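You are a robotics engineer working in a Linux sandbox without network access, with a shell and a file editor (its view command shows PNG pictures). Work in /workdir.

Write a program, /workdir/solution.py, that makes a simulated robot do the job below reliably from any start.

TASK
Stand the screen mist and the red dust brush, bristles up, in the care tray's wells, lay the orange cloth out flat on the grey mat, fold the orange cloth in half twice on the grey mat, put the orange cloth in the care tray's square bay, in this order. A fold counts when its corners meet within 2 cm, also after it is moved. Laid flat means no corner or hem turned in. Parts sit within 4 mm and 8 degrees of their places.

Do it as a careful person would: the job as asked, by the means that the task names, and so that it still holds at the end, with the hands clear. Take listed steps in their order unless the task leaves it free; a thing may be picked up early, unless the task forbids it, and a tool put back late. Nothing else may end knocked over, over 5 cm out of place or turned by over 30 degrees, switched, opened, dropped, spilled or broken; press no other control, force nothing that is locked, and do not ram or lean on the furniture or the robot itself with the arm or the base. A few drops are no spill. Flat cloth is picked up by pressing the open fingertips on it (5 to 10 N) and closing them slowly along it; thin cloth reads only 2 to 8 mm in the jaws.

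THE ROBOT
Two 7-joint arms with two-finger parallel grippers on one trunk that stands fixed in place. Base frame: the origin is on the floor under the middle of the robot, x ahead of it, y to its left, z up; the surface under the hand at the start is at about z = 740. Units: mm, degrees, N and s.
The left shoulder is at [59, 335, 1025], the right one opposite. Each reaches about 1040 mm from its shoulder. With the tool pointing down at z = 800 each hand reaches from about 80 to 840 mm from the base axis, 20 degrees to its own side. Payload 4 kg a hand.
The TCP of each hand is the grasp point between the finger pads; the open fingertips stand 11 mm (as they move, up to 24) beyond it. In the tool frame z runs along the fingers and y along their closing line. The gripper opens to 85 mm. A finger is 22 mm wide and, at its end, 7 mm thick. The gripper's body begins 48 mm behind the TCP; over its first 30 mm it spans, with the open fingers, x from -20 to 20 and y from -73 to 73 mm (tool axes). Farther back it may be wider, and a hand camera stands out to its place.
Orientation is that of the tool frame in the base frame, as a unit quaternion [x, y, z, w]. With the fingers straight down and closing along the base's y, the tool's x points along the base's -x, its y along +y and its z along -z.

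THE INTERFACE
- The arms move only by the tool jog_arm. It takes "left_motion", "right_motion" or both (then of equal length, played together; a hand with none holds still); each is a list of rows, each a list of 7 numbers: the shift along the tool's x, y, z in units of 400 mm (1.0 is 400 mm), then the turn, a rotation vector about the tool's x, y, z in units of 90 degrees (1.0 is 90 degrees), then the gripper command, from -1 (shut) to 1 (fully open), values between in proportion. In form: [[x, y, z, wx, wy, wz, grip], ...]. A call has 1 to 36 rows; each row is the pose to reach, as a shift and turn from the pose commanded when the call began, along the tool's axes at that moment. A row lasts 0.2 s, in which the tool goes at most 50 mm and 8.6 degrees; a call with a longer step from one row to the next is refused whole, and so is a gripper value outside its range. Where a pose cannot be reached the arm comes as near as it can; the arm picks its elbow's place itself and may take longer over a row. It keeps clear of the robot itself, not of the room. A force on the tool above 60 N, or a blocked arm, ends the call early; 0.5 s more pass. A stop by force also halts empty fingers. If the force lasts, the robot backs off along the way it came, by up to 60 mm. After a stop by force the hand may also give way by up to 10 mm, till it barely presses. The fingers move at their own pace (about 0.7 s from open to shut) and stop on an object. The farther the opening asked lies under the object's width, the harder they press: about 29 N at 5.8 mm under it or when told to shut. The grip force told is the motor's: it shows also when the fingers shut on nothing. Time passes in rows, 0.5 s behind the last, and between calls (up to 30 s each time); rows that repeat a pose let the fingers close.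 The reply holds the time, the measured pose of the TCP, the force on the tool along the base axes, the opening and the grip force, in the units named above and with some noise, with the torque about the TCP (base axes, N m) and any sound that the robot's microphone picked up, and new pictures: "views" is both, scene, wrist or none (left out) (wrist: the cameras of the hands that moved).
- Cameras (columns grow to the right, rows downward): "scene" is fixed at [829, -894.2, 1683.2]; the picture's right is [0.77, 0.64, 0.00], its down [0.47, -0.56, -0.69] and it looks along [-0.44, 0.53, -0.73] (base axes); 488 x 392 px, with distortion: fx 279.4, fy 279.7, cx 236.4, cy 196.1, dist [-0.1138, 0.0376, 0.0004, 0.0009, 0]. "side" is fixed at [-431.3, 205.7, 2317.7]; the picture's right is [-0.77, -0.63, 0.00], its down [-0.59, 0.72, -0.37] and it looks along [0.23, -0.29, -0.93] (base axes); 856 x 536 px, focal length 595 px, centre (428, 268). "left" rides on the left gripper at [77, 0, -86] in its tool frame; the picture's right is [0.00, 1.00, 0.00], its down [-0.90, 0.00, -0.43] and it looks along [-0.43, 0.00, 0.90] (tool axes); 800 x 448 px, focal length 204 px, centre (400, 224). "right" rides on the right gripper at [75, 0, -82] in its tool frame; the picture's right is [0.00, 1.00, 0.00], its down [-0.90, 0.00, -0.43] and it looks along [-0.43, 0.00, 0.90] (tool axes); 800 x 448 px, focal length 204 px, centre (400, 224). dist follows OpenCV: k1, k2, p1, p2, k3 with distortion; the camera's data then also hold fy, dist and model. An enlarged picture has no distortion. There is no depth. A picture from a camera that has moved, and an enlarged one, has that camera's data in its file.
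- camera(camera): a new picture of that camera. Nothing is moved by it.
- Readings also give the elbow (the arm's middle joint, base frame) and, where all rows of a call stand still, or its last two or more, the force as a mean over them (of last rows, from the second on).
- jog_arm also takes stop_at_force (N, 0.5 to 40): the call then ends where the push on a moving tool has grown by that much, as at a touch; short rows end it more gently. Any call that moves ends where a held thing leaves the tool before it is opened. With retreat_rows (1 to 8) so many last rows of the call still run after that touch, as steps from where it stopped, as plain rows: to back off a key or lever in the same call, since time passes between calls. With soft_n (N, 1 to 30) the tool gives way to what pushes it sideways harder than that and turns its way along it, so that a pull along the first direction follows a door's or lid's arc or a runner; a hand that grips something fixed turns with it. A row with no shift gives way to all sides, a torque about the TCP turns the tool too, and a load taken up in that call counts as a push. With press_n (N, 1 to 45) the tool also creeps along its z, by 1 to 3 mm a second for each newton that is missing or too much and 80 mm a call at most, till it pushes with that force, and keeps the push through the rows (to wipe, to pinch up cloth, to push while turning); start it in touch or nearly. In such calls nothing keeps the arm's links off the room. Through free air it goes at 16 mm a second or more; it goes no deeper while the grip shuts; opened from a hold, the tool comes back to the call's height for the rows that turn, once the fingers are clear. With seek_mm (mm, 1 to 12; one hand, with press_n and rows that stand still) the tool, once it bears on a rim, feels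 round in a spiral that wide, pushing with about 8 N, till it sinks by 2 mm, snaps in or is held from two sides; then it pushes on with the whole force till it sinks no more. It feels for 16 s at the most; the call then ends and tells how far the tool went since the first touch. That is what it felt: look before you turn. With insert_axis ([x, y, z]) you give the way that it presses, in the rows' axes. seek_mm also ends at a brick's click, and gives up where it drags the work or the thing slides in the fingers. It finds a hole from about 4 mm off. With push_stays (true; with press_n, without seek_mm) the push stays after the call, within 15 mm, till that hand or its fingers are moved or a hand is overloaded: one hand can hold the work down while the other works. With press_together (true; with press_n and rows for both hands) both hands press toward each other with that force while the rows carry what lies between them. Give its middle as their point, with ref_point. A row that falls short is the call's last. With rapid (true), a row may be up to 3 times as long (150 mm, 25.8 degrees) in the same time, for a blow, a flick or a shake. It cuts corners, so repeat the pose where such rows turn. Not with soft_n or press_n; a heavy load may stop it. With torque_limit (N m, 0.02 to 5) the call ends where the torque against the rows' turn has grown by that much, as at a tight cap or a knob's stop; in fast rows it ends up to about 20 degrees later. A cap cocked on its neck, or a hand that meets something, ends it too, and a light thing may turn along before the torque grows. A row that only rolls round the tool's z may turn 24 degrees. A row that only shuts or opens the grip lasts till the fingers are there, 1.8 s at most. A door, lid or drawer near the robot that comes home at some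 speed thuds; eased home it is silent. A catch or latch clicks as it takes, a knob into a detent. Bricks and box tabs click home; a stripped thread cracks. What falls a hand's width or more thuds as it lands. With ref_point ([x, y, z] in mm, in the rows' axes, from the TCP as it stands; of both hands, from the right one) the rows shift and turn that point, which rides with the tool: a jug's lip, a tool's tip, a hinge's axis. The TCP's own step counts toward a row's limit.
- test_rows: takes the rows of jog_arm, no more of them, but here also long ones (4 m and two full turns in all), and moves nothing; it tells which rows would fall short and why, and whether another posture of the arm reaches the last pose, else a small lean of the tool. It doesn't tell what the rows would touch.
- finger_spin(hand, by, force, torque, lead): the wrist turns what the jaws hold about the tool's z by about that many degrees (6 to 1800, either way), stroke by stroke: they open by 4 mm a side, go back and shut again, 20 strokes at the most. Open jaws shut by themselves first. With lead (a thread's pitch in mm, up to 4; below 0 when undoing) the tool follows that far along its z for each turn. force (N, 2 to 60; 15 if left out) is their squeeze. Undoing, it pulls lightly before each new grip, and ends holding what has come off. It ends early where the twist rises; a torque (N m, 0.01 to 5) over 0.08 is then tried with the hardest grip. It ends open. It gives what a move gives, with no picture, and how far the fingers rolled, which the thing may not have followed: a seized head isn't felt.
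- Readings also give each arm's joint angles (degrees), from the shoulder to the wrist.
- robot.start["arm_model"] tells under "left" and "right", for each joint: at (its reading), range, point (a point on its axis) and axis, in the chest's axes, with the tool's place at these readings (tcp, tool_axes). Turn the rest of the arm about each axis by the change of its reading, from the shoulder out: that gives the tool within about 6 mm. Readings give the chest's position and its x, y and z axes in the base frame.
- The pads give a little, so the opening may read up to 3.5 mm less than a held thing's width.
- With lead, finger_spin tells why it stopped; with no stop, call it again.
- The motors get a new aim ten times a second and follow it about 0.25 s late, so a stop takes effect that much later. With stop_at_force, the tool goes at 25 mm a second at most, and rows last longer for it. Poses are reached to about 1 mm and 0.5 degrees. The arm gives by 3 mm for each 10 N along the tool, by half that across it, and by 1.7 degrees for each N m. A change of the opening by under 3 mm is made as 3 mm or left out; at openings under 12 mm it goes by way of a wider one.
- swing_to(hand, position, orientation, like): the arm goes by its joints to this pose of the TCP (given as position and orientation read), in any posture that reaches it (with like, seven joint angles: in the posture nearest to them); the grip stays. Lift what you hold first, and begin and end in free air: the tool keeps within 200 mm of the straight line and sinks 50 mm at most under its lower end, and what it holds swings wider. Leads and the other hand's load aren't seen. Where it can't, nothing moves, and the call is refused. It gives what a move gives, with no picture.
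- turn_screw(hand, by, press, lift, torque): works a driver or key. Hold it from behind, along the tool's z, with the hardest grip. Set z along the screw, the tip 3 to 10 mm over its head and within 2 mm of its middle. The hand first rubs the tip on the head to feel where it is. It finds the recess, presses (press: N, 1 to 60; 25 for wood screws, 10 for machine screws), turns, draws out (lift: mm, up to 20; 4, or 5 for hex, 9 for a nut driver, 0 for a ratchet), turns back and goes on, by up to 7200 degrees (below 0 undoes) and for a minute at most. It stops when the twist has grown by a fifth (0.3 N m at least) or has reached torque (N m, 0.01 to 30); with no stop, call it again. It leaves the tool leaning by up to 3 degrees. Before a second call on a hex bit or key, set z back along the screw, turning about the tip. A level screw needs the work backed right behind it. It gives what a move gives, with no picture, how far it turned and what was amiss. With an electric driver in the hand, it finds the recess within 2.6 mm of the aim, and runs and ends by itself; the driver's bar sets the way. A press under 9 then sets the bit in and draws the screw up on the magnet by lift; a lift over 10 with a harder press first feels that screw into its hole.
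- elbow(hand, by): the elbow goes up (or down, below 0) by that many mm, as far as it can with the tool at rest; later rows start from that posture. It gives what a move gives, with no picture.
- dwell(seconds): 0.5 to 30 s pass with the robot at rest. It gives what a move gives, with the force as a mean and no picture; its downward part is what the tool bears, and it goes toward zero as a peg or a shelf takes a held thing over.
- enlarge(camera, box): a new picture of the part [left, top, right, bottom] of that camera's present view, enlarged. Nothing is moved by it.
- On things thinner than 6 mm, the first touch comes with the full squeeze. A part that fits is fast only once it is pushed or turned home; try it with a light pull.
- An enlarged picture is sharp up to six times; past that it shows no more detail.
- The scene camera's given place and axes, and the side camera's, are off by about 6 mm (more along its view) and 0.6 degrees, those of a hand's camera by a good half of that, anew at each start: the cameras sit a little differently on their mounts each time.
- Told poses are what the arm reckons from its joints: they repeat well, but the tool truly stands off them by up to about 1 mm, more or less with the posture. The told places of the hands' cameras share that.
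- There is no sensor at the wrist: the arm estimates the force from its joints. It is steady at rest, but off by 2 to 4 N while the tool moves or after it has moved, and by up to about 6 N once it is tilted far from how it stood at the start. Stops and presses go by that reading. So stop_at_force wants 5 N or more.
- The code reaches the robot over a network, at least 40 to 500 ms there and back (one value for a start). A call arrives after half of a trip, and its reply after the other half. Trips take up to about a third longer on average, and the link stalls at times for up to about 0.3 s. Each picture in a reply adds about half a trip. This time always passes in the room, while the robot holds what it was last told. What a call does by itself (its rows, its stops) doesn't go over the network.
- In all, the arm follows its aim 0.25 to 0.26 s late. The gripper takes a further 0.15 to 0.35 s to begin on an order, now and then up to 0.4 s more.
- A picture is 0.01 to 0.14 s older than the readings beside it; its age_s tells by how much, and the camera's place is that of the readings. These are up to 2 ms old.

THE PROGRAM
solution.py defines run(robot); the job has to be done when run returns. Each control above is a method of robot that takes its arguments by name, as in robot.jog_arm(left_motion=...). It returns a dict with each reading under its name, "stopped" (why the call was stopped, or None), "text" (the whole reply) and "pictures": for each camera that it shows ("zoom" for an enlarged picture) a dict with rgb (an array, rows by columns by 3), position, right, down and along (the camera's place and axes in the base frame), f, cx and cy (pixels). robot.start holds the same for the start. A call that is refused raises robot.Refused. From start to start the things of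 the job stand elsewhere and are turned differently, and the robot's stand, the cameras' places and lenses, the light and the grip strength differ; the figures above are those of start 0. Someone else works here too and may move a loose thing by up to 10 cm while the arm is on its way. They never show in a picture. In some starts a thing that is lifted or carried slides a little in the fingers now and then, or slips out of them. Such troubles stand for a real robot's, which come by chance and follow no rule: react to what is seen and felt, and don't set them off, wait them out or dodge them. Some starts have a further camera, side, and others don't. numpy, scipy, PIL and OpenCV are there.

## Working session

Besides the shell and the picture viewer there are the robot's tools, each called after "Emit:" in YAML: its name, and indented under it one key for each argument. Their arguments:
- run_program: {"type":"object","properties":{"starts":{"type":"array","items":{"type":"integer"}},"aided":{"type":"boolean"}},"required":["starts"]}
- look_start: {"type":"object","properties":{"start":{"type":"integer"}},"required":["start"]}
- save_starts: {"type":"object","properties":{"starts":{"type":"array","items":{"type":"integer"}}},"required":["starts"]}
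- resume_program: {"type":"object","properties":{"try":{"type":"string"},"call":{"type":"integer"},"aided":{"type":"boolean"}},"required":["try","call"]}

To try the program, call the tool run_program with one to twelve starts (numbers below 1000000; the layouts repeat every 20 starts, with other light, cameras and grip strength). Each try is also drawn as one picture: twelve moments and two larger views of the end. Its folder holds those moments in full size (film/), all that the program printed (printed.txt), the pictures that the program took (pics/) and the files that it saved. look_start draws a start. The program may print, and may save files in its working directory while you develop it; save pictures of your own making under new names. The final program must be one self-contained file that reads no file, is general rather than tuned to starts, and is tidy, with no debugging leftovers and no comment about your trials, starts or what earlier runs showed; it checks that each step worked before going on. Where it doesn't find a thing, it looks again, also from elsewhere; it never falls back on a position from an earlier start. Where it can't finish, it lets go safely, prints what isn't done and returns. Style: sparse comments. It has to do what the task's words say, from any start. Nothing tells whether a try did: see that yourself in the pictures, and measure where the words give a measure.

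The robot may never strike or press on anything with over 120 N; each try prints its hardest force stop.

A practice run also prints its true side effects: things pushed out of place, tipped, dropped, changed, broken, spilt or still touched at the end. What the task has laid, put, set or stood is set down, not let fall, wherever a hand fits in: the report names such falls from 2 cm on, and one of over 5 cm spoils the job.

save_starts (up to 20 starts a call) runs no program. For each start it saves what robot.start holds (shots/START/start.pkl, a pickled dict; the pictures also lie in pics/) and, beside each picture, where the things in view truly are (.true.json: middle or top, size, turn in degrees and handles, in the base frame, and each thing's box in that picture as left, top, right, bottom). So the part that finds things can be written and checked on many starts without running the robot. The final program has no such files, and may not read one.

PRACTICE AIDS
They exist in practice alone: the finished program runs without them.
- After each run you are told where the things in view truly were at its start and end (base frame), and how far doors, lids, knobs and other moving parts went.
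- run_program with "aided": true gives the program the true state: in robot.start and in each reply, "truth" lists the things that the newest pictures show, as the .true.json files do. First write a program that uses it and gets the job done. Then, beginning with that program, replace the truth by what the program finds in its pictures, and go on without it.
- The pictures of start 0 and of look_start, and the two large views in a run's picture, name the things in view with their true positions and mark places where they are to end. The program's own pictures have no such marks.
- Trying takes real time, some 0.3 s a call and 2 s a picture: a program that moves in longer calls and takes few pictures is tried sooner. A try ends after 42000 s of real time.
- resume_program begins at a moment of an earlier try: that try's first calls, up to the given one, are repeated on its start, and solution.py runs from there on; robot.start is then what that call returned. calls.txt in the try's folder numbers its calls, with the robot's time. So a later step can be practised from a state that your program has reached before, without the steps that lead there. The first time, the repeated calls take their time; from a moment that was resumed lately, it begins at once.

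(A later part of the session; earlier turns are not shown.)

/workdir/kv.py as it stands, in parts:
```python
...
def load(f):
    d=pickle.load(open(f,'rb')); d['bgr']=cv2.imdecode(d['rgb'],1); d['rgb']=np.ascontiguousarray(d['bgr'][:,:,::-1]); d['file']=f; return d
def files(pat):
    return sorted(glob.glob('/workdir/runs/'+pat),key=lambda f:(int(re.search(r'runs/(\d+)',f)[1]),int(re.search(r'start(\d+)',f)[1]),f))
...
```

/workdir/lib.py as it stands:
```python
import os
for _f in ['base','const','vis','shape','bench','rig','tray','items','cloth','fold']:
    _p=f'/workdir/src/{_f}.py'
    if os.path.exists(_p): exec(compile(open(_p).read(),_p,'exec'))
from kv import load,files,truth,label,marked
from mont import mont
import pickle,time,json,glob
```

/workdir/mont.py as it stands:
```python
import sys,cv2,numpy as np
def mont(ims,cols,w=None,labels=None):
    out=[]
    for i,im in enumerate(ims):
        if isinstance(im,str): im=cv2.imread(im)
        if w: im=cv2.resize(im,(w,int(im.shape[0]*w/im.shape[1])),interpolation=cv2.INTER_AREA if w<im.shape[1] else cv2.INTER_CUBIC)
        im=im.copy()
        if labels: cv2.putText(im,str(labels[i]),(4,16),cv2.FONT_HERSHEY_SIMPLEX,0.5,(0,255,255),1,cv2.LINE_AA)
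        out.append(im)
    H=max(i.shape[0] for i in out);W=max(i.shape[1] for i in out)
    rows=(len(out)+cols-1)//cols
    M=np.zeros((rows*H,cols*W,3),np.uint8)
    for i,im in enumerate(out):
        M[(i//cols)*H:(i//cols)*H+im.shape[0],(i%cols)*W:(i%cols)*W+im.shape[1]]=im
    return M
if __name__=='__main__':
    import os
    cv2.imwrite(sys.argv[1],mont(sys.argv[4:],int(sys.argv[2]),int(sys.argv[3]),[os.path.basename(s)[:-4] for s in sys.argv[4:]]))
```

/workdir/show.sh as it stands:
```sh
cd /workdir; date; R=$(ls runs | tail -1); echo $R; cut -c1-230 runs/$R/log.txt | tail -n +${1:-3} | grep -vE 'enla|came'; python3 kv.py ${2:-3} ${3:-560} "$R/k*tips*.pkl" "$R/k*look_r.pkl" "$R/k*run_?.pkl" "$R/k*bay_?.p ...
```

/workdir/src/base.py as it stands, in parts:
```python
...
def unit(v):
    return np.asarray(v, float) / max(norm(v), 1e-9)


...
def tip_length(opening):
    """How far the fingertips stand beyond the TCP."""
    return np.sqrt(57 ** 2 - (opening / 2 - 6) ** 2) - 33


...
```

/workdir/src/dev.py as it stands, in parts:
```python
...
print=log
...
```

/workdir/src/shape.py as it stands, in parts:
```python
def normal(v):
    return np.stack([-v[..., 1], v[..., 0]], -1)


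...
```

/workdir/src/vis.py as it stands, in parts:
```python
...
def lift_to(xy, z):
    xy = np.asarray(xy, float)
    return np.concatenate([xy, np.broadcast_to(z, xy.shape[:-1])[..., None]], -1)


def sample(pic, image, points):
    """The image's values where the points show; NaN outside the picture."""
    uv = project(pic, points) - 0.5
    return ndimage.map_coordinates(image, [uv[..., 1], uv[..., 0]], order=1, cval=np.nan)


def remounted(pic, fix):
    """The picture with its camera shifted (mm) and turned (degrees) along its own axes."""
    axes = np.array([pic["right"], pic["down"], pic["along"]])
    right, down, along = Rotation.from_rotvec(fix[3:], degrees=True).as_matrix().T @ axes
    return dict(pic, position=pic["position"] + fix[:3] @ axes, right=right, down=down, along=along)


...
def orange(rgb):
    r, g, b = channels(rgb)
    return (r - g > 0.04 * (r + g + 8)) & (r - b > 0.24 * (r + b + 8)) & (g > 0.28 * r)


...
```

Emit:
resume_program:
  try: "052_start61"
  call: 131
  aided: true

```text
start 61: the program ran to its end; ended at 319 s after 28 calls; force stops 0; side effects: none; picture: runs/059_start61/film.png
truly, at the start (base frame, mm): screen mist middle [346.0, 287.0, 785.0], turned -65.0 degrees; red dust brush middle [365.0, 223.0, 768.0], turned 102.0 degrees; orange cloth middle [401.0, -263.0, 764.0], its own corners [[405.0, -269.0, 740.0], [388.0, -363.0, 741.0], [408.0, -234.0, 778.0], [436.0, -170.0, 741.0]], 23% lying open; grey mat top [518.0, 5.0, 740.0], turned -90.0 degrees; care tray's square bay top [507.0, 315.0, 744.0], turned -90.0 degrees; care tray middle [538.0, 315.0, 755.0], turned -90.0 degrees; white charging lead middle [617.0, -360.0, 742.0]
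truly, at the end (base frame, mm): screen mist middle [637.0, 373.0, 789.0], turned -65.0 degrees; red dust brush middle [637.0, 256.0, 772.0], turned 102.0 degrees; orange cloth middle [570.0, 4.0, 743.0], its own corners [[643.0, -65.0, 744.0], [632.0, -67.0, 741.0], [643.0, -63.0, 742.0], [645.0, -61.0, 744.0]], 26% lying open; grey mat top [518.0, 5.0, 740.0], turned -90.0 degrees; care tray's square bay top [507.0, 315.0, 744.0], turned -90.0 degrees; care tray middle [538.0, 315.0, 755.0], turned -90.0 degrees; white charging lead middle [617.0, -360.0, 742.0]
```

```bash
cd /workdir; ./show.sh 10
```

```text
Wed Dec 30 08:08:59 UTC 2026
059_start61
#6 276.0s/118 jog_ run | l [516,77,784] [92,-14,0] w46.2 F[0,-1,1] C[[663,-62,742],[372,-65,745],[367,-64,741],[666,-62,741]] 0.51
HEM left [-2.5, -2.5, -2.5, -2.5, -2.5]
#8 277.5s/133 jog_ run | l [516,83,768] [92,-14,0] w46.2 F[-1,-1,2] C[[663,-62,742],[372,-65,745],[367,-64,741],[666,-62,741]] 0.51
#9 279.2s/147 jog_ run | l [516,81,764] [92,-14,0] w46.2 F[-2,0,5] T-0.23 r0.1 | r [521,-58,764] [-89,-22,0] w45.9 F[-2,-1,8] T0.04 r-0.1 C[[663,-62,742],[372,-65,745],[367,-64,741],[666,-62,741]] 0.51
heel -2.4 5.7
#11 287.9s/234 jog_ run | l [516,81,766] [92,-14,0] w15.5 F[0,0,7] T0.07 r0.1 | r [521,-59,767] [-89,-22,0] w15.5 F[1,0,8] T0.05 r0.0 C[[653,-65,742],[388,-69,744],[383,-70,741],[654,-66,741]] 0.48
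#14 295.9s/342 jog_ run | l [517,81,766] [92,-14,0] w2.2 F[-1,1,6] T-0.34 r-0.0 | r [520,-59,767] [-89,-22,0] w4.1 F[-2,0,9] T0.02 r-0.1 C[[647,-63,742],[393,-65,744],[389,-66,741],[648,-64,741]] 0.45
#15 297.2s/359 jog_ run | l [516,81,782] [92,-14,0] w2.2 F[0,0,0] | r [520,-59,783] [-89,-22,0] w4.1 F[0,0,0] C[[646,-61,742],[395,-65,744],[391,-66,741],[646,-62,741]] 0.44
#18 299.8s/391 jog_ stretch | l [516,86,782] [92,-14,0] w2.2 F[-1,-4,0] | r [519,-64,783] [-89,-22,0] w4.1 F[0,3,0] C[[643,-60,742],[397,-65,743],[393,-66,741],[643,-61,741]] 0.44 STOP stopped in row 5 (left hand): the force on th
>> stretch 156.21
#19 301.2s/408 jog_ carry | l [516,85,817] [92,-14,0] w2.2 F[0,-2,-1] | r [520,-64,818] [-89,-22,0] w4.1 F[-1,2,1] C[[631,-57,742],[408,-63,744],[405,-62,741],[632,-58,741]] 0.4
#22 303.8s/444 jog_ carry<lay_ridge | l [516,86,901] [91,-14,0] w2.2 F[-1,-2,1] | r [520,-64,902] [-89,-22,0] w4.1 F[-1,2,0] C[[532,-55,749],[506,-57,750],[512,-53,741],[521,-51,741]] 0.08
#23 306.8s/486 jog_ carry<lay_down | l [764,78,925] [90,-14,-9] w2.2 F[0,-2,0] | r [766,-71,927] [-90,-22,6] w4.1 F[0,1,2] C[[774,-63,773],[749,-66,775],[756,-63,765],[767,-59,766]] 0.07
#24 311.2s/541 jog_ carry<lay_down | l [518,77,780] [90,-14,0] w2.2 F[1,-3,2] | r [517,-72,780] [-90,-22,0] w4.1 F[-1,3,2] C[[646,-64,744],[634,-66,741],[645,-62,742],[647,-59,744]] 0.23
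#25 314.6s/560 jog_ lay_down<lay_ridge | l [467,76,832] [90,-14,0] w50.0 F[0,0,-2] | r [468,-72,833] [-90,-22,0] w50.3 F[0,2,1] C[[643,-65,744],[632,-67,741],[643,-63,742],[645,-61,744]] 0.26
#26 318.1s/566 jog_ look<_lk | l [428,144,1061] [0,8,0] w84.7 F[0,-1,-1] | r [429,-186,1061] [0,8,0] w85.1 F[0,1,0] C[[643,-65,744],[632,-67,741],[643,-63,742],[645,-61,744]] 0.26
OPEN 24/26 box [53, 3] 1 [74.0, 74.2] gap 5.9 fill 0.977
CHECK [-1.  -0.6] 5.9 pairs [11, 3] spread 14
```

View /workdir/tmp/a.png

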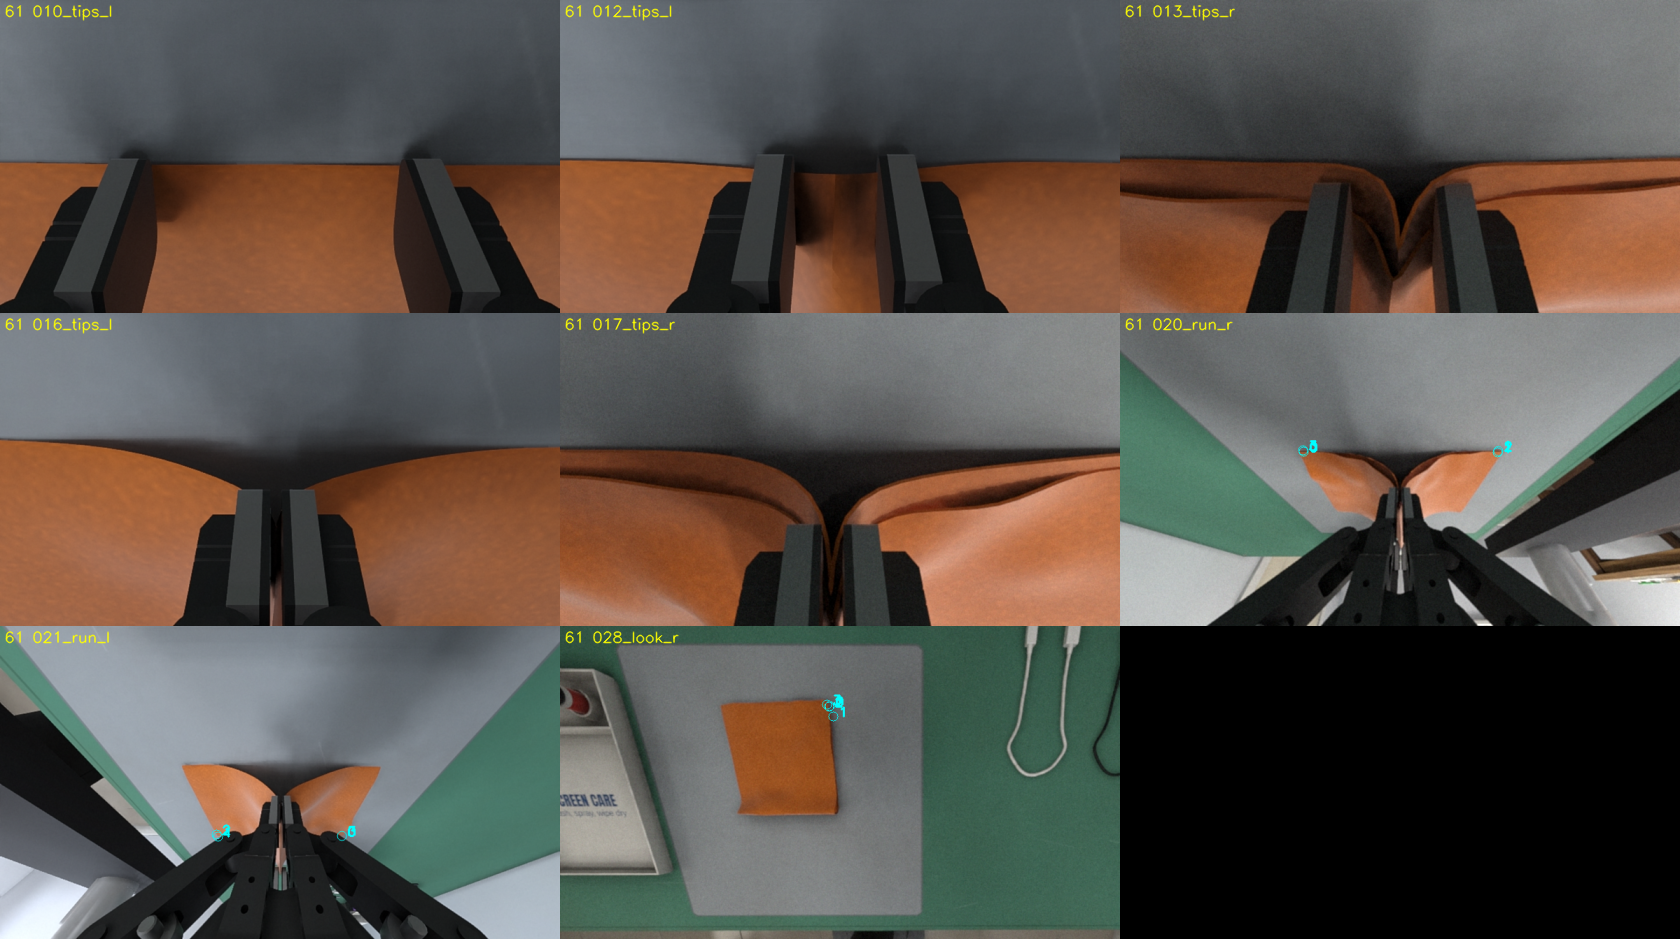

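```bash
cd /workdir; sed -n '/^#163 /,$p' runs/052_start61/log.txt | grep -vE 'enla' | cut -c1-210; for r in 039 040 041; do echo == $r; grep -vE 'enla|came|resume' runs/${r}_start6/log.txt | cut -c1-200; done; python3 kv.py 3 600 '052_start61/k165*' '052_start61/k175*' '052_start61/k181*'
```

```text
#163 349.4s/2499 jog_ look<_lk | l [428,144,1060] [0,8,0] w85.1 F[0,-1,0] | r [430,-187,1061] [0,8,0] w85.1 F[1,1,2] C[[639,-70,744],[624,-67,741],[638,-69,742],[641,-67,744]] 0.27
OPEN 23/27 box [50, -1] 0 [73.6, 73.6] gap 8.5 fill 0.978
CHECK [-1.7 -1.8] 8.5 pairs [3, 14] spread 17
#166 351.1s/2506 jog_ rise<overview | l [428,144,1060] [0,8,0] w85.1 F[0,-1,0] C[[639,-70,744],[624,-67,741],[638,-69,742],[641,-67,744]] 0.27
#167 353.1s/2510 jog_ overview<see_tray | l [456,314,982] [0,15,0] w85.1 F[-1,-1,-1] C[[639,-70,744],[624,-67,741],[638,-69,742],[641,-67,744]] 0.27
#168 Nones/2511 came overview<see_tray C[[639,-70,744],[624,-67,741],[638,-69,742],[641,-67,744]] 0.27
TRAY [535.7 313.9] 0.0
#169 356.1s/2518 jog_ stow<put_away | r [470,-261,1070] [0,12,0] w85.1 F[0,3,-1] C[[639,-70,744],[624,-67,741],[638,-69,742],[641,-67,744]] 0.27
   PINCH left start [577, 53] out 90 span 52 share 1.0 tilt [1, 0, -3]
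#170 358.6s/2523 jog_ touch_down<pinch | l [578,54,811] [1,0,-3] w52.5 F[0,-1,0] C[[639,-70,744],[624,-67,741],[638,-69,742],[641,-67,744]] 0.27
#171 359.9s/2526 jog_ touch_down<pinch | l [578,54,766] [1,0,-3] w52.5 F[-1,0,2] C[[639,-70,744],[624,-67,741],[638,-69,742],[641,-67,744]] 0.27
#172 361.6s/2539 jog_ pinch<stow | l [578,54,762] [1,0,-3] w52.9 F[-4,1,11] T0.38 r-2.8 C[[639,-70,744],[624,-67,741],[638,-69,742],[641,-67,744]] 0.27
#173 364.7s/2584 jog_ gather<pinch | l [581,34,766] [1,1,-3] w6.3 F[0,8,11] T-0.03 r-3.0 C[[637,-64,744],[623,-68,741],[634,-72,742],[627,-72,745]] 0.2
#174 366.2s/2606 jog_ gather<pinch | l [578,28,780] [0,0,-3] w5.9 F[-2,-1,-1] C[[632,-70,743],[622,-69,741],[628,-79,742],[620,-78,743]] 0.2
>> pinch True
#175 Nones/2610 came left_behind<stow C[[632,-69,743],[622,-69,741],[628,-79,742],[620,-78,743]] 0.2
>> left_behind 0.0
#176 368.4s/2636 jog_ carry<stow | l [578,28,876] [0,0,-3] w5.9 F[-1,0,-1] C[[636,11,760],[621,2,741],[632,5,743],[612,3,747]] 0.09
#177 370.7s/2673 jog_ carry<lay_down | l [514,188,874] [0,0,0] w5.9 F[-1,-1,0] C[[572,173,758],[557,163,741],[569,166,743],[547,165,745]] 0.09
#178 374.0s/2732 jog_ carry<lay_down | l [515,355,778] [0,0,-30] w5.9 F[0,-2,2] C[[576,249,746],[559,224,745],[571,231,746],[550,231,751]] 0.22
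#179 377.1s/2752 jog_ lay_down<stow | l [514,399,843] [0,0,-30] w39.6 F[0,-1,0] C[[576,254,746],[559,230,745],[571,236,746],[550,236,750]] 0.24
>> stow True
#180 379.5s/2755 jog_ in_bay<put_away | l [475,314,1001] [0,20,0] w85.1 F[-1,0,-1] C[[576,254,746],[559,230,745],[571,236,746],[550,236,750]] 0.24
BAY [ 2.2 -1.7] 9.8 [-1, -6] spread 31 [[71, -60, 2], [54, -84, 1], [66, -78, 2], [45, -78, 6]]
ALL DONE
== 039
TICKET 0
#1 265.2s/67 jog_ run | l [520,66,782] [90,-14,-1] w2.0 F[0,-3,0] | r [521,-66,780] [-90,-18,0] w2.3 F[-1,0,-2] C[[645,-74,741],[394,-68,741],[395,-67,742],[642,-70,742]] 0.44
#3 267.4s/104 jog_ run | l [520,64,897] [90,-14,0] w2.0 F[0,-3,0] | r [520,-66,895] [-90,-18,0] w2.3 F[-3,0,-3] C[[522,-71,743],[497,-57,756],[490,-60,746],[534,-64,747]] 0.12
#5 270.6s/148 jog_ carry<lay_down | l [780,71,917] [90,-18,-10] w2.0 F[0,-2,1] | r [779,-64,918] [-90,-22,9] w2.3 F[-2,0,-1] C[[775,-71,769],[762,-54,781],[755,-59,769],[782,-60,776]] 0.11
#7 274.8s/203 jog_ carry<lay_down | l [539,66,776] [90,-15,-1] w2.9 F[5,-2,8] | r [537,-62,773] [-90,-18,0] w3.2 F[2,1,3] C[[665,-72,741],[649,-67,741],[662,-65,741],[663,-69,742]] 0.24
#9 278.3s/233 jog_ lay_down | l [474,68,815] [90,-13,1] w50.4 F[0,0,0] | r [477,-62,816] [-90,-18,0] w50.0 F[-1,-2,-1] C[[662,-72,742],[648,-68,741],[659,-66,741],[658,-70,743]] 0.26
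#10 281.9s/241 jog_ look<box | l [428,144,1060] [0,8,0] w85.1 F[1,-1,0] | r [427,-186,1060] [0,8,0] w84.8 F[1,-2,-1] C[[662,-72,742],[648,-68,741],[659,-66,741],[658,-70,743]] 0.26
FOLD2 [591, 4] -1 [73, 76] 0.24 [[662, -72, 742], [648, -68, 741], [659, -66, 741], [658, -70, 743]] 0.26
SPREAD 14
== 040
TICKET 1
#1 265.2s/51 jog_ run | l [521,61,782] [90,-6,0] w2.0 F[-1,-4,0] | r [520,-63,781] [-90,-10,0] w2.3 F[-1,4,-1] C[[645,-75,741],[392,-67,741],[393,-66,742],[640,-71,742]] 0.44
#3 267.4s/78 jog_ run | l [520,61,897] [90,-6,0] w2.0 F[1,-4,0] | r [520,-63,896] [-90,-10,0] w2.3 F[-3,2,-3] C[[531,-70,741],[523,-58,747],[495,-59,748],[531,-65,756]] 0.12
#5 270.6s/122 jog_ carry<lay_down | l [778,68,919] [90,-11,-13] w2.0 F[0,-2,0] | r [778,-61,918] [-90,-14,11] w2.3 F[-1,1,-1] C[[773,-63,763],[770,-56,772],[753,-61,769],[776,-57,770]] 0.08
#7 275.0s/186 jog_ carry<lay_down | l [530,64,776] [90,-6,-20] w2.3 F[2,-5,5] | r [531,-60,776] [-90,-10,20] w3.2 F[-1,1,0] C[[665,-69,741],[647,-69,742],[662,-66,741],[667,-63,742]] 0.23
#9 278.7s/206 jog_ lay_down | l [469,65,828] [90,-6,-20] w50.0 F[0,-2,0] | r [470,-60,828] [-90,-10,20] w50.4 F[0,-1,-2] C[[661,-68,741],[642,-68,742],[658,-64,741],[663,-62,742]] 0.26
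#10 282.5s/213 jog_ look<box | l [428,144,1061] [0,8,0] w85.1 F[0,-1,-1] | r [427,-186,1060] [0,8,0] w85.1 F[0,1,-2] C[[661,-68,741],[642,-68,742],[658,-64,741],[663,-62,742]] 0.26
FOLD2 [593, 6] 0 [73, 74] 0.23 [[661, -68, 741], [642, -68, 742], [658, -64, 741], [663, -62, 742]] 0.26
SPREAD 21
== 041
TICKET 0
#1 285.3s/265 jog_ stow | r [460,-126,939] [45,35,0] w84.8 F[-3,-2,0] C[[662,-72,742],[648,-68,741],[659,-66,741],[658,-70,743]] 0.26
   PINCH left start [602, 56] out 89 span 52 share 1.0 tilt [-1.  0.  0.]
#2 287.5s/272 jog_ pinch<stow | l [602,57,809] [-1,0,0] w52.4 F[1,1,0] C[[662,-72,742],[648,-68,741],[659,-66,741],[658,-70,743]] 0.26
#3 288.7s/277 jog_ pinch<stow | l [602,56,765] [-1,0,0] w52.4 F[1,1,0] C[[662,-72,742],[648,-68,741],[659,-66,741],[658,-70,743]] 0.26
#4 290.3s/293 jog_ pinch<stow | l [602,54,762] [-1,0,0] w53.6 F[-2,-1,9] T-0.30 r-0.5 C[[662,-72,741],[648,-68,741],[659,-66,741],[658,-70,743]] 0.26
#5 293.9s/348 jog_ pinch<stow | l [605,34,766] [-1,0,0] w7.2 F[-1,6,11] T0.22 r0.3 C[[662,-77,741],[644,-76,741],[659,-66,741],[658,-75,742]] 0.21
#6 295.1s/368 jog_ pinch<stow | l [601,30,780] [-1,0,0] w6.5 F[1,-1,0] C[[660,-80,741],[643,-79,741],[658,-68,741],[656,-79,742]] 0.22
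>> pinch True
#8 298.9s/428 jog_ carry<stow | l [517,186,878] [0,0,0] w6.5 F[0,-1,0] C[[582,169,747],[565,170,743],[573,169,741],[567,169,749]] 0.1
#10 302.7s/486 jog_ carry<stow | l [516,360,776] [0,0,-30] w6.5 F[0,-2,1] C[[583,239,745],[565,235,746],[573,233,745],[572,238,747]] 0.23
#12 305.9s/506 jog_ stow | l [517,393,846] [0,0,-30] w40.3 F[0,0,0] C[[583,242,745],[566,240,746],[573,237,745],[572,242,747]] 0.25
#13 308.1s/510 jog_ top | l [447,316,1000] [0,0,0] w85.1 F[0,0,1] C[[583,242,745],[566,240,746],[573,237,745],[572,242,747]] 0.25
SPREAD 17
```

View /workdir/tmp/a.png

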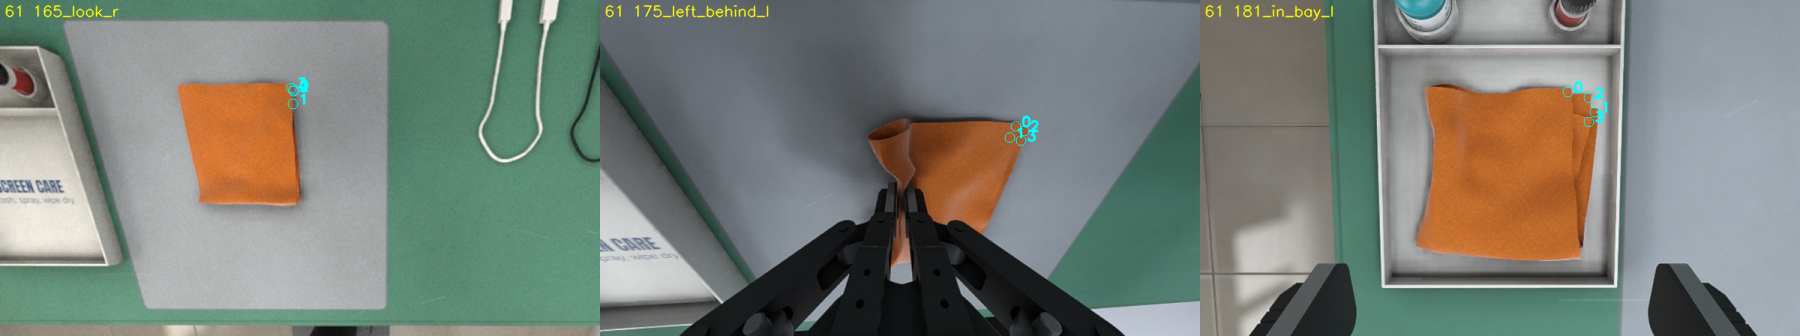

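```bash
cd /workdir; cp src/fold.py tmp/fold_v3.py; cat > tmp/lb.py <<'EOF'
from lib import *
for pat,tag in(('055_start61/k025*','bad'),('052_start69/k*left_behind_r*','bad'),('052_start74/k*left_behind_r*','bad'),('057_start61/k016*','good'),('058_start61/k022*','good'),('059_start61/k020*','good'),('052_start61/k158*','good'),('044_start1/k*left_behind_r*','good')):
    for f in files(pat):
        d=load(f); pic=remounted(d,d['fix']); p=np.array(d['now']['right_position']); R=Rotation.from_quat(d['now']['right_orientation'])
        heel=(p+R.apply([11,0,tip_length(0)]))[:2]; inward=unit(R.apply([0,0,1])[:2])
        out=[]
        for s in range(0,80,8):
            pts=heel+inward*(s+np.arange(-3,4,1.5)[:,None,None])+normal(inward)*np.arange(-4,5,2.)[:,None]
            out.append(np.nanmean(sample(pic,orange(pic['rgb'])*1.0,lift_to(pts,d['z']+1))))
        print(tag,f[14:],int(p[2]),d['now']['right_grip_width'],np.round(out,1))
EOF
PYTHONPATH=. python3 tmp/lb.py
```

```text
Traceback (most recent call last):
  File "/workdir/tmp/lb.py", line 1, in <module>
    from lib import *
  File "/workdir/lib.py", line 4, in <module>
    if os.path.exists(_p): exec(compile(open(_p).read(),_p,'exec'))
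                           ~~~~^^^^^^^^^^^^^^^^^^^^^^^^^^^^^^^^^^^^
  File "/workdir/src/base.py", line 1, in <module>
    import cv2
ModuleNotFoundError: No module named 'cv2'
```

```bash
cd /workdir; echo $PYTHONPATH; cp tmp/lb.py lb.py; python3 lb.py
```

```text
bad 055_start61/k025_run_r.pkl 816 1.9 [0.  0.  0.7 1.  1.  1.  0.8 0.8 0.9 0.7]
bad 052_start69/k163_left_behind_r.pkl 816 2.0 [0.  0.  0.9 1.  1.  1.  1.  1.  0.8 0.6]
bad 052_start74/k161_left_behind_r.pkl 814 2.0 [0.  0.  0.4 1.  1.  1.  1.  1.  1.  0.5]
good 057_start61/k016_run_r.pkl 816 2.2 [0.  0.  0.  0.  0.  0.  0.4 0.8 1.  0.5]
good 058_start61/k022_run_r.pkl 820 3.3 [0.  0.  0.  0.  0.  0.2 0.7 1.  1.  0.9]
good 059_start61/k020_run_r.pkl 818 4.1 [0.  0.  0.  0.  0.  0.  0.1 0.7 0.9 0.9]
good 052_start61/k158_left_behind_r.pkl 816 2.2 [0.  0.  0.  0.  0.  0.1 0.7 1.  1.  0.2]
good 044_start1/k016_left_behind_r.pkl 817 4.8 [0.  0.  0.  0.  0.  0.  0.  0.2 0.6 0.5]
```

```bash
cd /workdir; wc -l src/*.py; cat build.sh; cat src/fold.py
```

```text
   185 src/base.py
    78 src/bench.py
    44 src/blog.py
   352 src/cloth.py
    17 src/const.py
    50 src/dev.py
    22 src/exp1.py
    16 src/exp10.py
     9 src/exp11.py
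     6 src/exp12.py
    44 src/exp13.py
    18 src/exp14.py
    26 src/exp15.py
    23 src/exp16.py
    29 src/exp17.py
    26 src/exp18.py
    23 src/exp19.py
    12 src/exp2.py
    20 src/exp20.py
     9 src/exp21.py
    10 src/exp22.py
    26 src/exp23.py
    33 src/exp24.py
    33 src/exp25.py
    39 src/exp26.py
    44 src/exp27.py
    42 src/exp28.py
    19 src/exp3.py
    17 src/exp4.py
    32 src/exp5.py
    58 src/exp6.py
    65 src/exp7.py
    74 src/exp8.py
    89 src/exp9.py
   194 src/fold.py
     6 src/guard.py
   188 src/items.py
    17 src/resume.py
    89 src/rig.py
   102 src/shape.py
    10 src/t.py
   153 src/tray.py
   135 src/vis.py
    71 src/xlib.py
  2555 total
#!/bin/bash
cd /workdir/src; L=""; for f in base const vis shape bench rig tray items cloth fold; do [ -f $f.py ] && L="$L $f.py"; done
cat $L $(for a in "$@"; do echo $a.py; done) > ../solution.py; python3 -m py_compile ../solution.py; date


def rolled(tilt, way, angle):
    """The tilt with the wrist swung toward way, about the fingertips."""
    turned = tilt_of(Rotation.from_rotvec(at(normal(way), 0) * angle, degrees=True) * turn_of(tilt))
    turned[0] = tilt[0] + wrap(turned[0] - tilt[0])
    return turned


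class Folder(Cloth):
    """Folds the cloth by lifting it along its middle line, and puts it away."""

    def ridge_pose(self, h, xy, z, tilt, way, roll=0.0, opening=None):
        """The fingertips over xy and clear of z; for more reach the hand rolls about the ridge that it holds."""
        side = np.sign(way @ (self.arms[h].shoulder[:2] - xy))
        for extra in np.arange(0, 46, 3.0):
            leaned = rolled(tilt, way, roll + side * extra)
            x, y, fingers = turn_of(leaned).as_matrix().T
            p = at(xy, z + 11 * abs(x[2]) + ((opening or 0) / 2 + 7) * abs(y[2])) - fingers * tip_length(opening or 0)
            if self.arms[h].slack(p, leaned) > 12:
                return p, leaned, opening
        p = at(xy, z + 8) - turn_of(tilt).apply([0, 0, tip_length(opening or 0)])
        return p, self.lean_to_reach(h, p, tilt), opening

    def lay_down(self, ends, tilts, way, course, floor, low, roll=0.0):
        """Trails the cloth along the course (way to go, height, share of the roll), then slips the fingers off it."""
        def pose(h, back, height, share, opening=None):
            return self.ridge_pose(h, ends[h] - way * back, floor + height, tilts[h], way, roll * share, opening)

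        self.carry({h: [pose(h, *course[0])] for h in ends}, step=25, hold=1)
        self.carry({h: [pose(h, *point) for point in course[1:] + [(0, low, 1)]] for h in ends}, step=20)
        wide = 40 if roll else 50
        paths = {h: [pose(h, -w / 2, low, 1, w) for w in range(10, wide + 1, 10)]
                 + [pose(h, -wide / 2 - on, low + up, 1, wide) for on, up in ((0, 0), (15, 20), (25, 55))] for h in ends}
        if not self.run(paths, step=12):
            self.run({h: [(self.pos(h) + UP * 5, None, wide)] for h in ends}, hold=3)
            self.rise(ends)
        self.grips = {}

    def lay_ridge(self, middle, way, hang, drag, spread, low):
        """Lifts the ridge that the hands hold, and lays it down along way with its middle at that place."""
        tips = {h: (self.pos(h) + self.rot(h).apply([0, 0, tip_length(0)]))[:2] for h in HANDS}
        ridge = tips["left"] - tips["right"]
        half = normal(way) * np.sign(normal(way) @ ridge) * (norm(ridge) + spread) / 2
        tilts = {h: k.tilt + vec(wrap(heading(half) - heading(ridge)), 0, 0) for h, k in self.grips.items()}
        wider = {h: tips[h] + unit(ridge) * SIDE[h] * spread / 2 for h in HANDS}
        self.carry({h: [self.ridge_pose(h, wider[h], self.z + hang + 5, self.grips[h].tilt, way)] for h in HANDS}, step=20)
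        course = [(hang + 35 + drag, hang + 28, 0), (hang + 25 + drag, hang + 3, 0), (hang - 20 + 0.7 * drag, hang - 32, 0),
                  (50 + 0.6 * drag, 48, 0), (20, 13 + low, 0)]
        self.lay_down({h: middle + half * SIDE[h] for h in HANDS}, tilts, way, course, self.z, low)

    def fold_once(self, square, span):
        """Lifts the cloth by the middles of its far and near hems and lays it down to the left."""
        pinches = {}
        for h in HANDS:
            place = square.world(SIDE[h] * (square.half[0] - 13), 0)
            tilt = self.level_tilt(h, [place], square.angle, 150)
            if tilt is None:
                return False
            pinches[h] = Pinch(place + to_tip(tilt)[:2] - turn_of(tilt).apply([0, 0, tip_length(0)])[:2], square.axes[1], span, tilt=tilt)
        self.run({h: [(at(k.start, self.z + 170), self.lean_to_reach(h, at(k.start, self.z + 170), k.tilt))] for h, k in pinches.items()})
        if not self.pinch(pinches):
            return False
        self.lay_ridge(self.mat.world(self.centre(), 60), self.mat.axes[1], square.half[1] - span / 2, 45, 1, 7)
        return True

    def bare_lower_layer(self, pinches, slide):
        """A flat fingertip draws the upper layer back from the open edge, then rocks onto the lower one."""
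        def heel(h, pitch):
            return turn_of((pinches[h].tilt[0], pitch)).apply([11, 0, tip_length(pinches[h].span)])

        first = {"left": -25.0, "right": -6.0}
        inward = unit(pinches["left"].start - pinches["right"].start)
        shifts = {"left": inward * 0, "right": inward * slide}
        if not self.touch_down({h: k.start - shifts[h] for h, k in pinches.items()},
                               {h: vec(k.tilt[0], first[h], 0) for h, k in pinches.items()}, {h: k.span for h, k in pinches.items()}):
            return False
        self.run({h: [(None,)] * 5 + [(self.pos(h) + at(shifts[h], 0),)] for h in HANDS}, step=3, press_n=7)
        self.run({h: [(self.pos(h) + heel(h, first[h]) - heel(h, k.tilt[1]), k.tilt)] for h, k in pinches.items()},
                 turn=3, hold=2, press_n=9)
        return True

    def fold_again(self, strip, span, depth):
        """Lifts the doubled cloth across its middle and lays it down toward the robot."""
        along, across = strip.axes
        edge = strip.world(0, -strip.half[1])
        pinches = {"left": Pinch(strip.world(0, strip.half[1] - 5), along, span, tilt=vec(strip.angle + 90, -14, 0)),
                   "right": Pinch(edge + across * depth, along, span, tilt=vec(strip.angle - 90, -20, 0))}
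        self.run({h: [(at(k.start + across * SIDE[h] * 70, self.z + 200), k.tilt)] for h, k in pinches.items()})
        if not (self.bare_lower_layer(pinches, depth + 10) and self.gather(pinches)):
            return False
        self.stretch(norm(self.tip("left") - self.tip("right")) + 16)
        self.carry({h: [(self.pos(h) + UP * 35 - at(across, 0) * SIDE[h],)] for h in HANDS}, step=15)
        if self.left_behind("right", Frame(edge + across * 14, strip.angle, (6, 6))) > 0.5:
            self.unpinch(HANDS)
            return False
        middle = self.mat.world(np.clip(520 - self.mat.middle[0], -130, 0), 0)
        self.lay_ridge(middle, -self.mat.axes[0], strip.half[0] - span / 2, 85, 0, 13)
        return True

    def left_behind(self, h, patch):
        """The share of this patch of the mat that cloth still covers."""
        points = patch.world(np.mgrid[-1:1:7j, -1:1:7j].reshape(2, -1).T * patch.half)
        pic = self.picture(h)
        return np.nanmean(sample(pic, orange(pic["rgb"]) * 1.0, lift_to(points, self.z + 1)))

    def stow(self, packet, bay, span, lean):
        """Scoops the folded cloth up by its creased side and trails it over the tray's rim into the bay."""
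        edge, out = packet.world(10, packet.half[1]), packet.axes[1]
        pinch = Pinch.at_hem(edge + out * 6, -out, span)
        tilt = self.level_tilt("left", [pinch.start, pinch.end], packet.angle)
        pinch.tilt = rolled(tilt, out, lean)
        self.go("right", *self.rest_pose("right"))
        if not self.pinch({"left": pinch}, press=11):
            return False
        if self.left_behind("left", Frame(edge + vec(22, -11) @ packet.axes, packet.angle, (8, 5))) > 0.5:
            self.unpinch(["left"])
            return False
        hang = 2 * packet.half[1] + 2 - span
        self.carry({"left": [self.lifted("left", hang + 14)]}, step=20)
        course = [(hang + 58, hang + 8, 0), (70, hang - 13, 0.3), (45, 56, 0.7), (20, 23, 1)]
        self.lay_down({"left": bay.world(10, hang - packet.half[1] + 6)}, {"left": vec(bay.angle, tilt[1], 0)}, bay.axes[1],
                      course, self.z + FLOOR, 9, 30)
        return True

    def folded(self, length, width, slack):
        """The rectangle that the cloth covers, if it has that size and full corners."""
        frame, gap = self.look().box(self.mat.angle)
        off = 2 * frame.half - (length, width)
        log('CHECK', off.round(1), round(gap, 1), 'pairs', pairs2(self), 'spread', spread4(self))
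        return frame if off.max() < slack and off.min() > -22 and gap < 19 and abs(frame.angle - self.mat.angle) < 20 else None

    def fold_twice(self, attempt):
        """Lays the cloth flat and folds it twice; tells the square that it then covers, None if that went wrong."""
        if not self.fold_once(self.spread(), (46, 76)[attempt % 2]):
            return None
        for span, depth in ((46, 5), (46, 9), (76, 5)):
            strip = self.folded(CLOTH, CLOTH / 2, 9)
            if not strip:
                return None
            if self.fold_again(strip, span, depth):
                return self.folded(CLOTH / 2, CLOTH / 2, 11)
        return None

    def in_bay(self):
        """Whether the cloth lies in the bay, still folded."""
        bay = self.tray.world(BAY, 0)
        p = at(bay - vec(30, 0), self.z + 260)
        self.go("left", p, self.reachable("left", p, 0, 20), 85, hold=1)
        sight = Sight([self.picture("left", lift_to(Frame(bay, 0, (150, 190)).corners(), self.z))],
                      Chart(bay, vec(190, 190), self.z + FLOOR + 5))
        frame, gap = sight.box(self.tray.angle)
        log('BAY', (2 * frame.half - CLOTH / 2).round(1), round(gap, 1), ints(frame.middle - bay), 'spread', spread4(self),
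            ints(corners_now(self) - at(bay, 744)))
        return sight, 2 * frame.half.max() < CLOTH / 2 + 14 and Frame(bay, self.tray.angle, (98, 98)).outside(sight.line).max() < 0

    def fetch(self, sight):
        """Takes the cloth out of the tray and trails it back onto the mat."""
        for span in SPANS:
            pinch = Pinch(self.tray.world(BAY, 0), self.tray.axes[1], span)
            pinch.tilt = self.level_tilt("left", [pinch.start], self.tray.angle)
            if self.pinch({"left": pinch}):
                lane = np.clip(600 - self.mat.middle[0], -100, -20)
                self.carry({"left": [self.lifted("left", 300)]
                            + [self.tip_pose("left", lane, v, z, 0) for v, z in ((130, 300), (90, 200), (-70, 40), (-110, 14))]}, step=30)
                self.let_go(["left"])
                return
        raise GiveUp("the cloth is not folded in the bay")

    def put_away(self, packet):
        """Tells whether the folded cloth got into the bay as it should."""
        self.see_tray()
        bay = Frame(self.tray.world(BAY, 0), self.mat.angle + wrap(self.tray.angle - self.mat.angle, 90))
        for span in (52, 66, 52):
            packet = self.folded(CLOTH / 2, CLOTH / 2, 11) if span != 52 or packet is None else packet
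            if packet is None:
                return False
            if self.stow(packet, bay, span, 3):
                sight, done = self.in_bay()
                if not done:
                    self.fetch(sight)
                return done
            packet = None
        return False

    def fold_and_stow(self):
        for attempt in range(ATTEMPTS):
            try:
                packet = self.fold_twice(attempt)
                if packet and self.put_away(packet):
                    return
            except Slipped:
                self.recover()
        raise GiveUp("the cloth is not folded in the bay")
```

```bash
cd /workdir; cat src/exp28.py; cat src/blog.py; cat src/exp22.py; cat src/guard.py; cat show.sh
```

```text
def tips(g,h,r=42):
    p=g.tip(h); c=Frame(p[:2],0,(r,r*0.8)).corners()
    g.picture(h,np.vstack([lift_to(c,g.z),lift_to(c,p[2]+10)]))
def hem(g,h,edge,along,inward):
    pic=g.picture(h,lift_to(Frame(edge,0,(50,30)).corners(),g.z))
    s=np.arange(-25,25,0.5); out=[]
    for u in(-36,-10,0,10,36):
        v=sample(pic,orange(pic['rgb'])*1.0,lift_to(edge+along*u+s[:,None]*inward,g.z+1))
        out.append(float(s[np.argmax(v>0.5)]))
    log('HEM',h,out); return edge+inward*np.median(out)
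def run(robot):
    g=resumed(robot,Folder); n=ticket(); log('TICKET',n)
    slide,depth,ld,lp,press,ease=[(12,4,-4,-14,7,0),(12,4,-4,-14,7,1),(12,4,-8,-5,7,0)][n]
    strip=Frame((517.5,8),1.3,(149.8,74)) if '61' in g.name else g.folded(CLOTH,CLOTH/2,9)
    along,across=strip.axes; A=at(across,0)
    edge=strip.world(0,-strip.half[1]); crease=strip.world(0,strip.half[1]); span=46
    t0=vec(strip.angle-90,2,0); t1=vec(strip.angle-90,-22,0); tl=vec(strip.angle+90,lp,0)
    def heel(t): return turn_of(t).apply([11,0,tip_length(span)])
    def where(h,e): return (((g.pos(h)+heel(g.tilt(h)))[:2]-e)@across*-SIDE[h]).round(1)
    g.run({'left':[(at(crease+across*150,g.z+200),tl,span)],'right':[(at(edge-across*20,g.z+120),t0,span),(at(edge-across*(slide-depth),g.z+20)-heel(t0),t0)]},hold=1)
    edge=hem(g,'right',edge,along,across)
    g.go('right',at(edge-across*(slide-depth),g.z+4)-heel(t0),t0,step=12)
    g.run({'right':[(None,)]*5+[(g.pos('right')+A*(slide+1.5),)]},step=3,press_n=6,hold=1)
    g.run({'right':[(g.pos('right')+heel(t0)-heel(t1),t1)]},turn=4,hold=1,press_n=8)
    g.run({'left':[(at(crease+across*20,g.z+80)-heel(tl),),(at(crease,g.z+20)-heel(tl),)]},hold=1)
    crease=hem(g,'left',crease,along,-across)
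    P={'left':Pinch(crease-across*ld,along,span,tilt=tl),'right':Pinch(edge+across*depth,along,span,tilt=t1)}
    g.go('left',at(P['left'].start,g.z+4)-heel(tl),step=12)
    g.run({h:[(None,)] for h in P},hold=4,press_n=press); log('heel',where('left',crease),where('right',edge))
    tips(g,'left')
    g.run({h:[(None,None,w) for w in (40,34,28,22,17)] for h in P},hold=1,press_n=press); tips(g,'left'); tips(g,'right')
    if ease: g.run({h:[(g.pos(h)+UP*4,),(None,None,0)] for h in P},hold=3)
    else: g.run({h:[(None,None,w) for w in (11,5,0)] for h in P},hold=2,press_n=press)
    g.grips=dict(P)
    g.run({h:[(g.pos(h)+UP*20,)] for h in P},step=10,hold=1); tips(g,'left'); tips(g,'right')
    g.stretch(norm(g.tip('left')-g.tip('right'))+16)
    g.carry({h:[(g.pos(h)+UP*35-A*SIDE[h],)] for h in HANDS},step=15)
    g.picture('right'); g.picture('left')
    middle=g.mat.world(np.clip(520-g.mat.middle[0],-130,0),0)
    g.lay_ridge(middle,-g.mat.axes[0],strip.half[0]-20,85,0,13)
    g.folded(CLOTH/2,CLOTH/2,11)

def _wrap(cls,name,before=None):
    f=getattr(cls,name)
    def wrapped(self,*a,**k):
        if before: before(self,*a,**k)
        r=f(self,*a,**k); log('>>',name,r if isinstance(r,(bool,type(None))) else round(r,2) if isinstance(r,float) else '')
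        return r
    setattr(cls,name,wrapped)
def _pb(self,pinches,**k):
    for h,p in pinches.items(): log('   PINCH',h,'start',ints(p.start),'out',int(heading(p.out)),'span',p.span,'share',p.share,'tilt',ints(p.tilt))
_wrap(Hands,'pinch',_pb)
for n in('lay_flat','turn_over','open_up','lay_away','trail','smooth','stretch'): _wrap(Cloth,n)
for n in('fold_once','fold_again','stow','left_behind'): _wrap(Folder,n)
_wrap(Hands,'recover'); _wrap(Folder,'fetch'); _wrap(Cloth,'spread')
_look=Hands.look
CAP=[1e9]
def _lk(self):
    if self.now["time_s"]>CAP[0]: raise GiveUp('cap')
    s=_look(self); t=thing(self); sq,gap=s.box(self.mat.angle)
    log('OPEN %d/%d'%(100*s.open,100*t['lies_open'] if t else 0),'box',ints(self.mat.local(sq.middle)),int(sq.angle),np.round(sq.half,1).tolist(),'gap %.1f fill %.3f'%(gap,s.area/4/sq.half.prod()))
    return s
Hands.look=_lk
def corners_now(g):
    t=thing(g); return np.array(t['own_corners']) if t else np.zeros((4,3))
def spread4(g):
    c=corners_now(g); return int(max(norm(a-b) for a in c for b in c))
def pairs2(g):
    c=corners_now(g); return min(([int(norm(c[a]-c[b])),int(norm(c[d]-c[e]))] for a,b,d,e in((0,1,2,3),(0,3,1,2))),key=max)
def top(g,bay):
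    p=at(bay.middle-vec(60,0),g.z+260); g.go('left',p,g.reachable('left',p,0),85)
    g.picture('left',lift_to(Frame(bay.middle,0,(120,120)).corners(),g.z))
def WATCH(g): pass
def ticket():
    try:
        n=int(open('/workdir/tmp/counter').read()); open('/workdir/tmp/counter','w').write(str(n+1)); return n
    except Exception as e:
        log('NOCOUNTER',e); return 0
def close(g,h,p,r=45):
    g.picture(h,lift_to(Frame(p,0,(r,r)).corners(),g.z))
_see=Placer.see_tray
def _st(self):
    if self.now['time_s']>CAP[0]: raise GiveUp('cap')
    r=_see(self); log('TRAY',self.tray.middle.round(1),round(self.tray.angle,1)); return r
Placer.see_tray=_st

def run(robot):
    g=Folder(robot); g.survey(); CAP[0]=420
    g.go('right',*g.rest_pose('right'))
    try:
        WHAT[0]=MIST.name; g.stand_in_well(MIST,[BRUSH]); log('MIST DONE')
        WHAT[0]=BRUSH.name; g.stand_in_well(BRUSH,[MIST]); log('BRUSH DONE')
        WHAT[0]='orange cloth'
        g.fold_and_stow(); log('ALL DONE')
    except GiveUp as e: log('GIVEUP',e)

_run=run
def run(robot):
    try: _run(robot)
    except Exception:
        import traceback; log('CRASH',traceback.format_exc())
cd /workdir; date; R=$(ls runs | tail -1); echo $R; cut -c1-230 runs/$R/log.txt | tail -n +${1:-3} | grep -vE 'enla|came'; python3 kv.py ${2:-3} ${3:-560} "$R/k*tips*.pkl" "$R/k*look_r.pkl" "$R/k*run_?.pkl" "$R/k*bay_?.pkl"
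```

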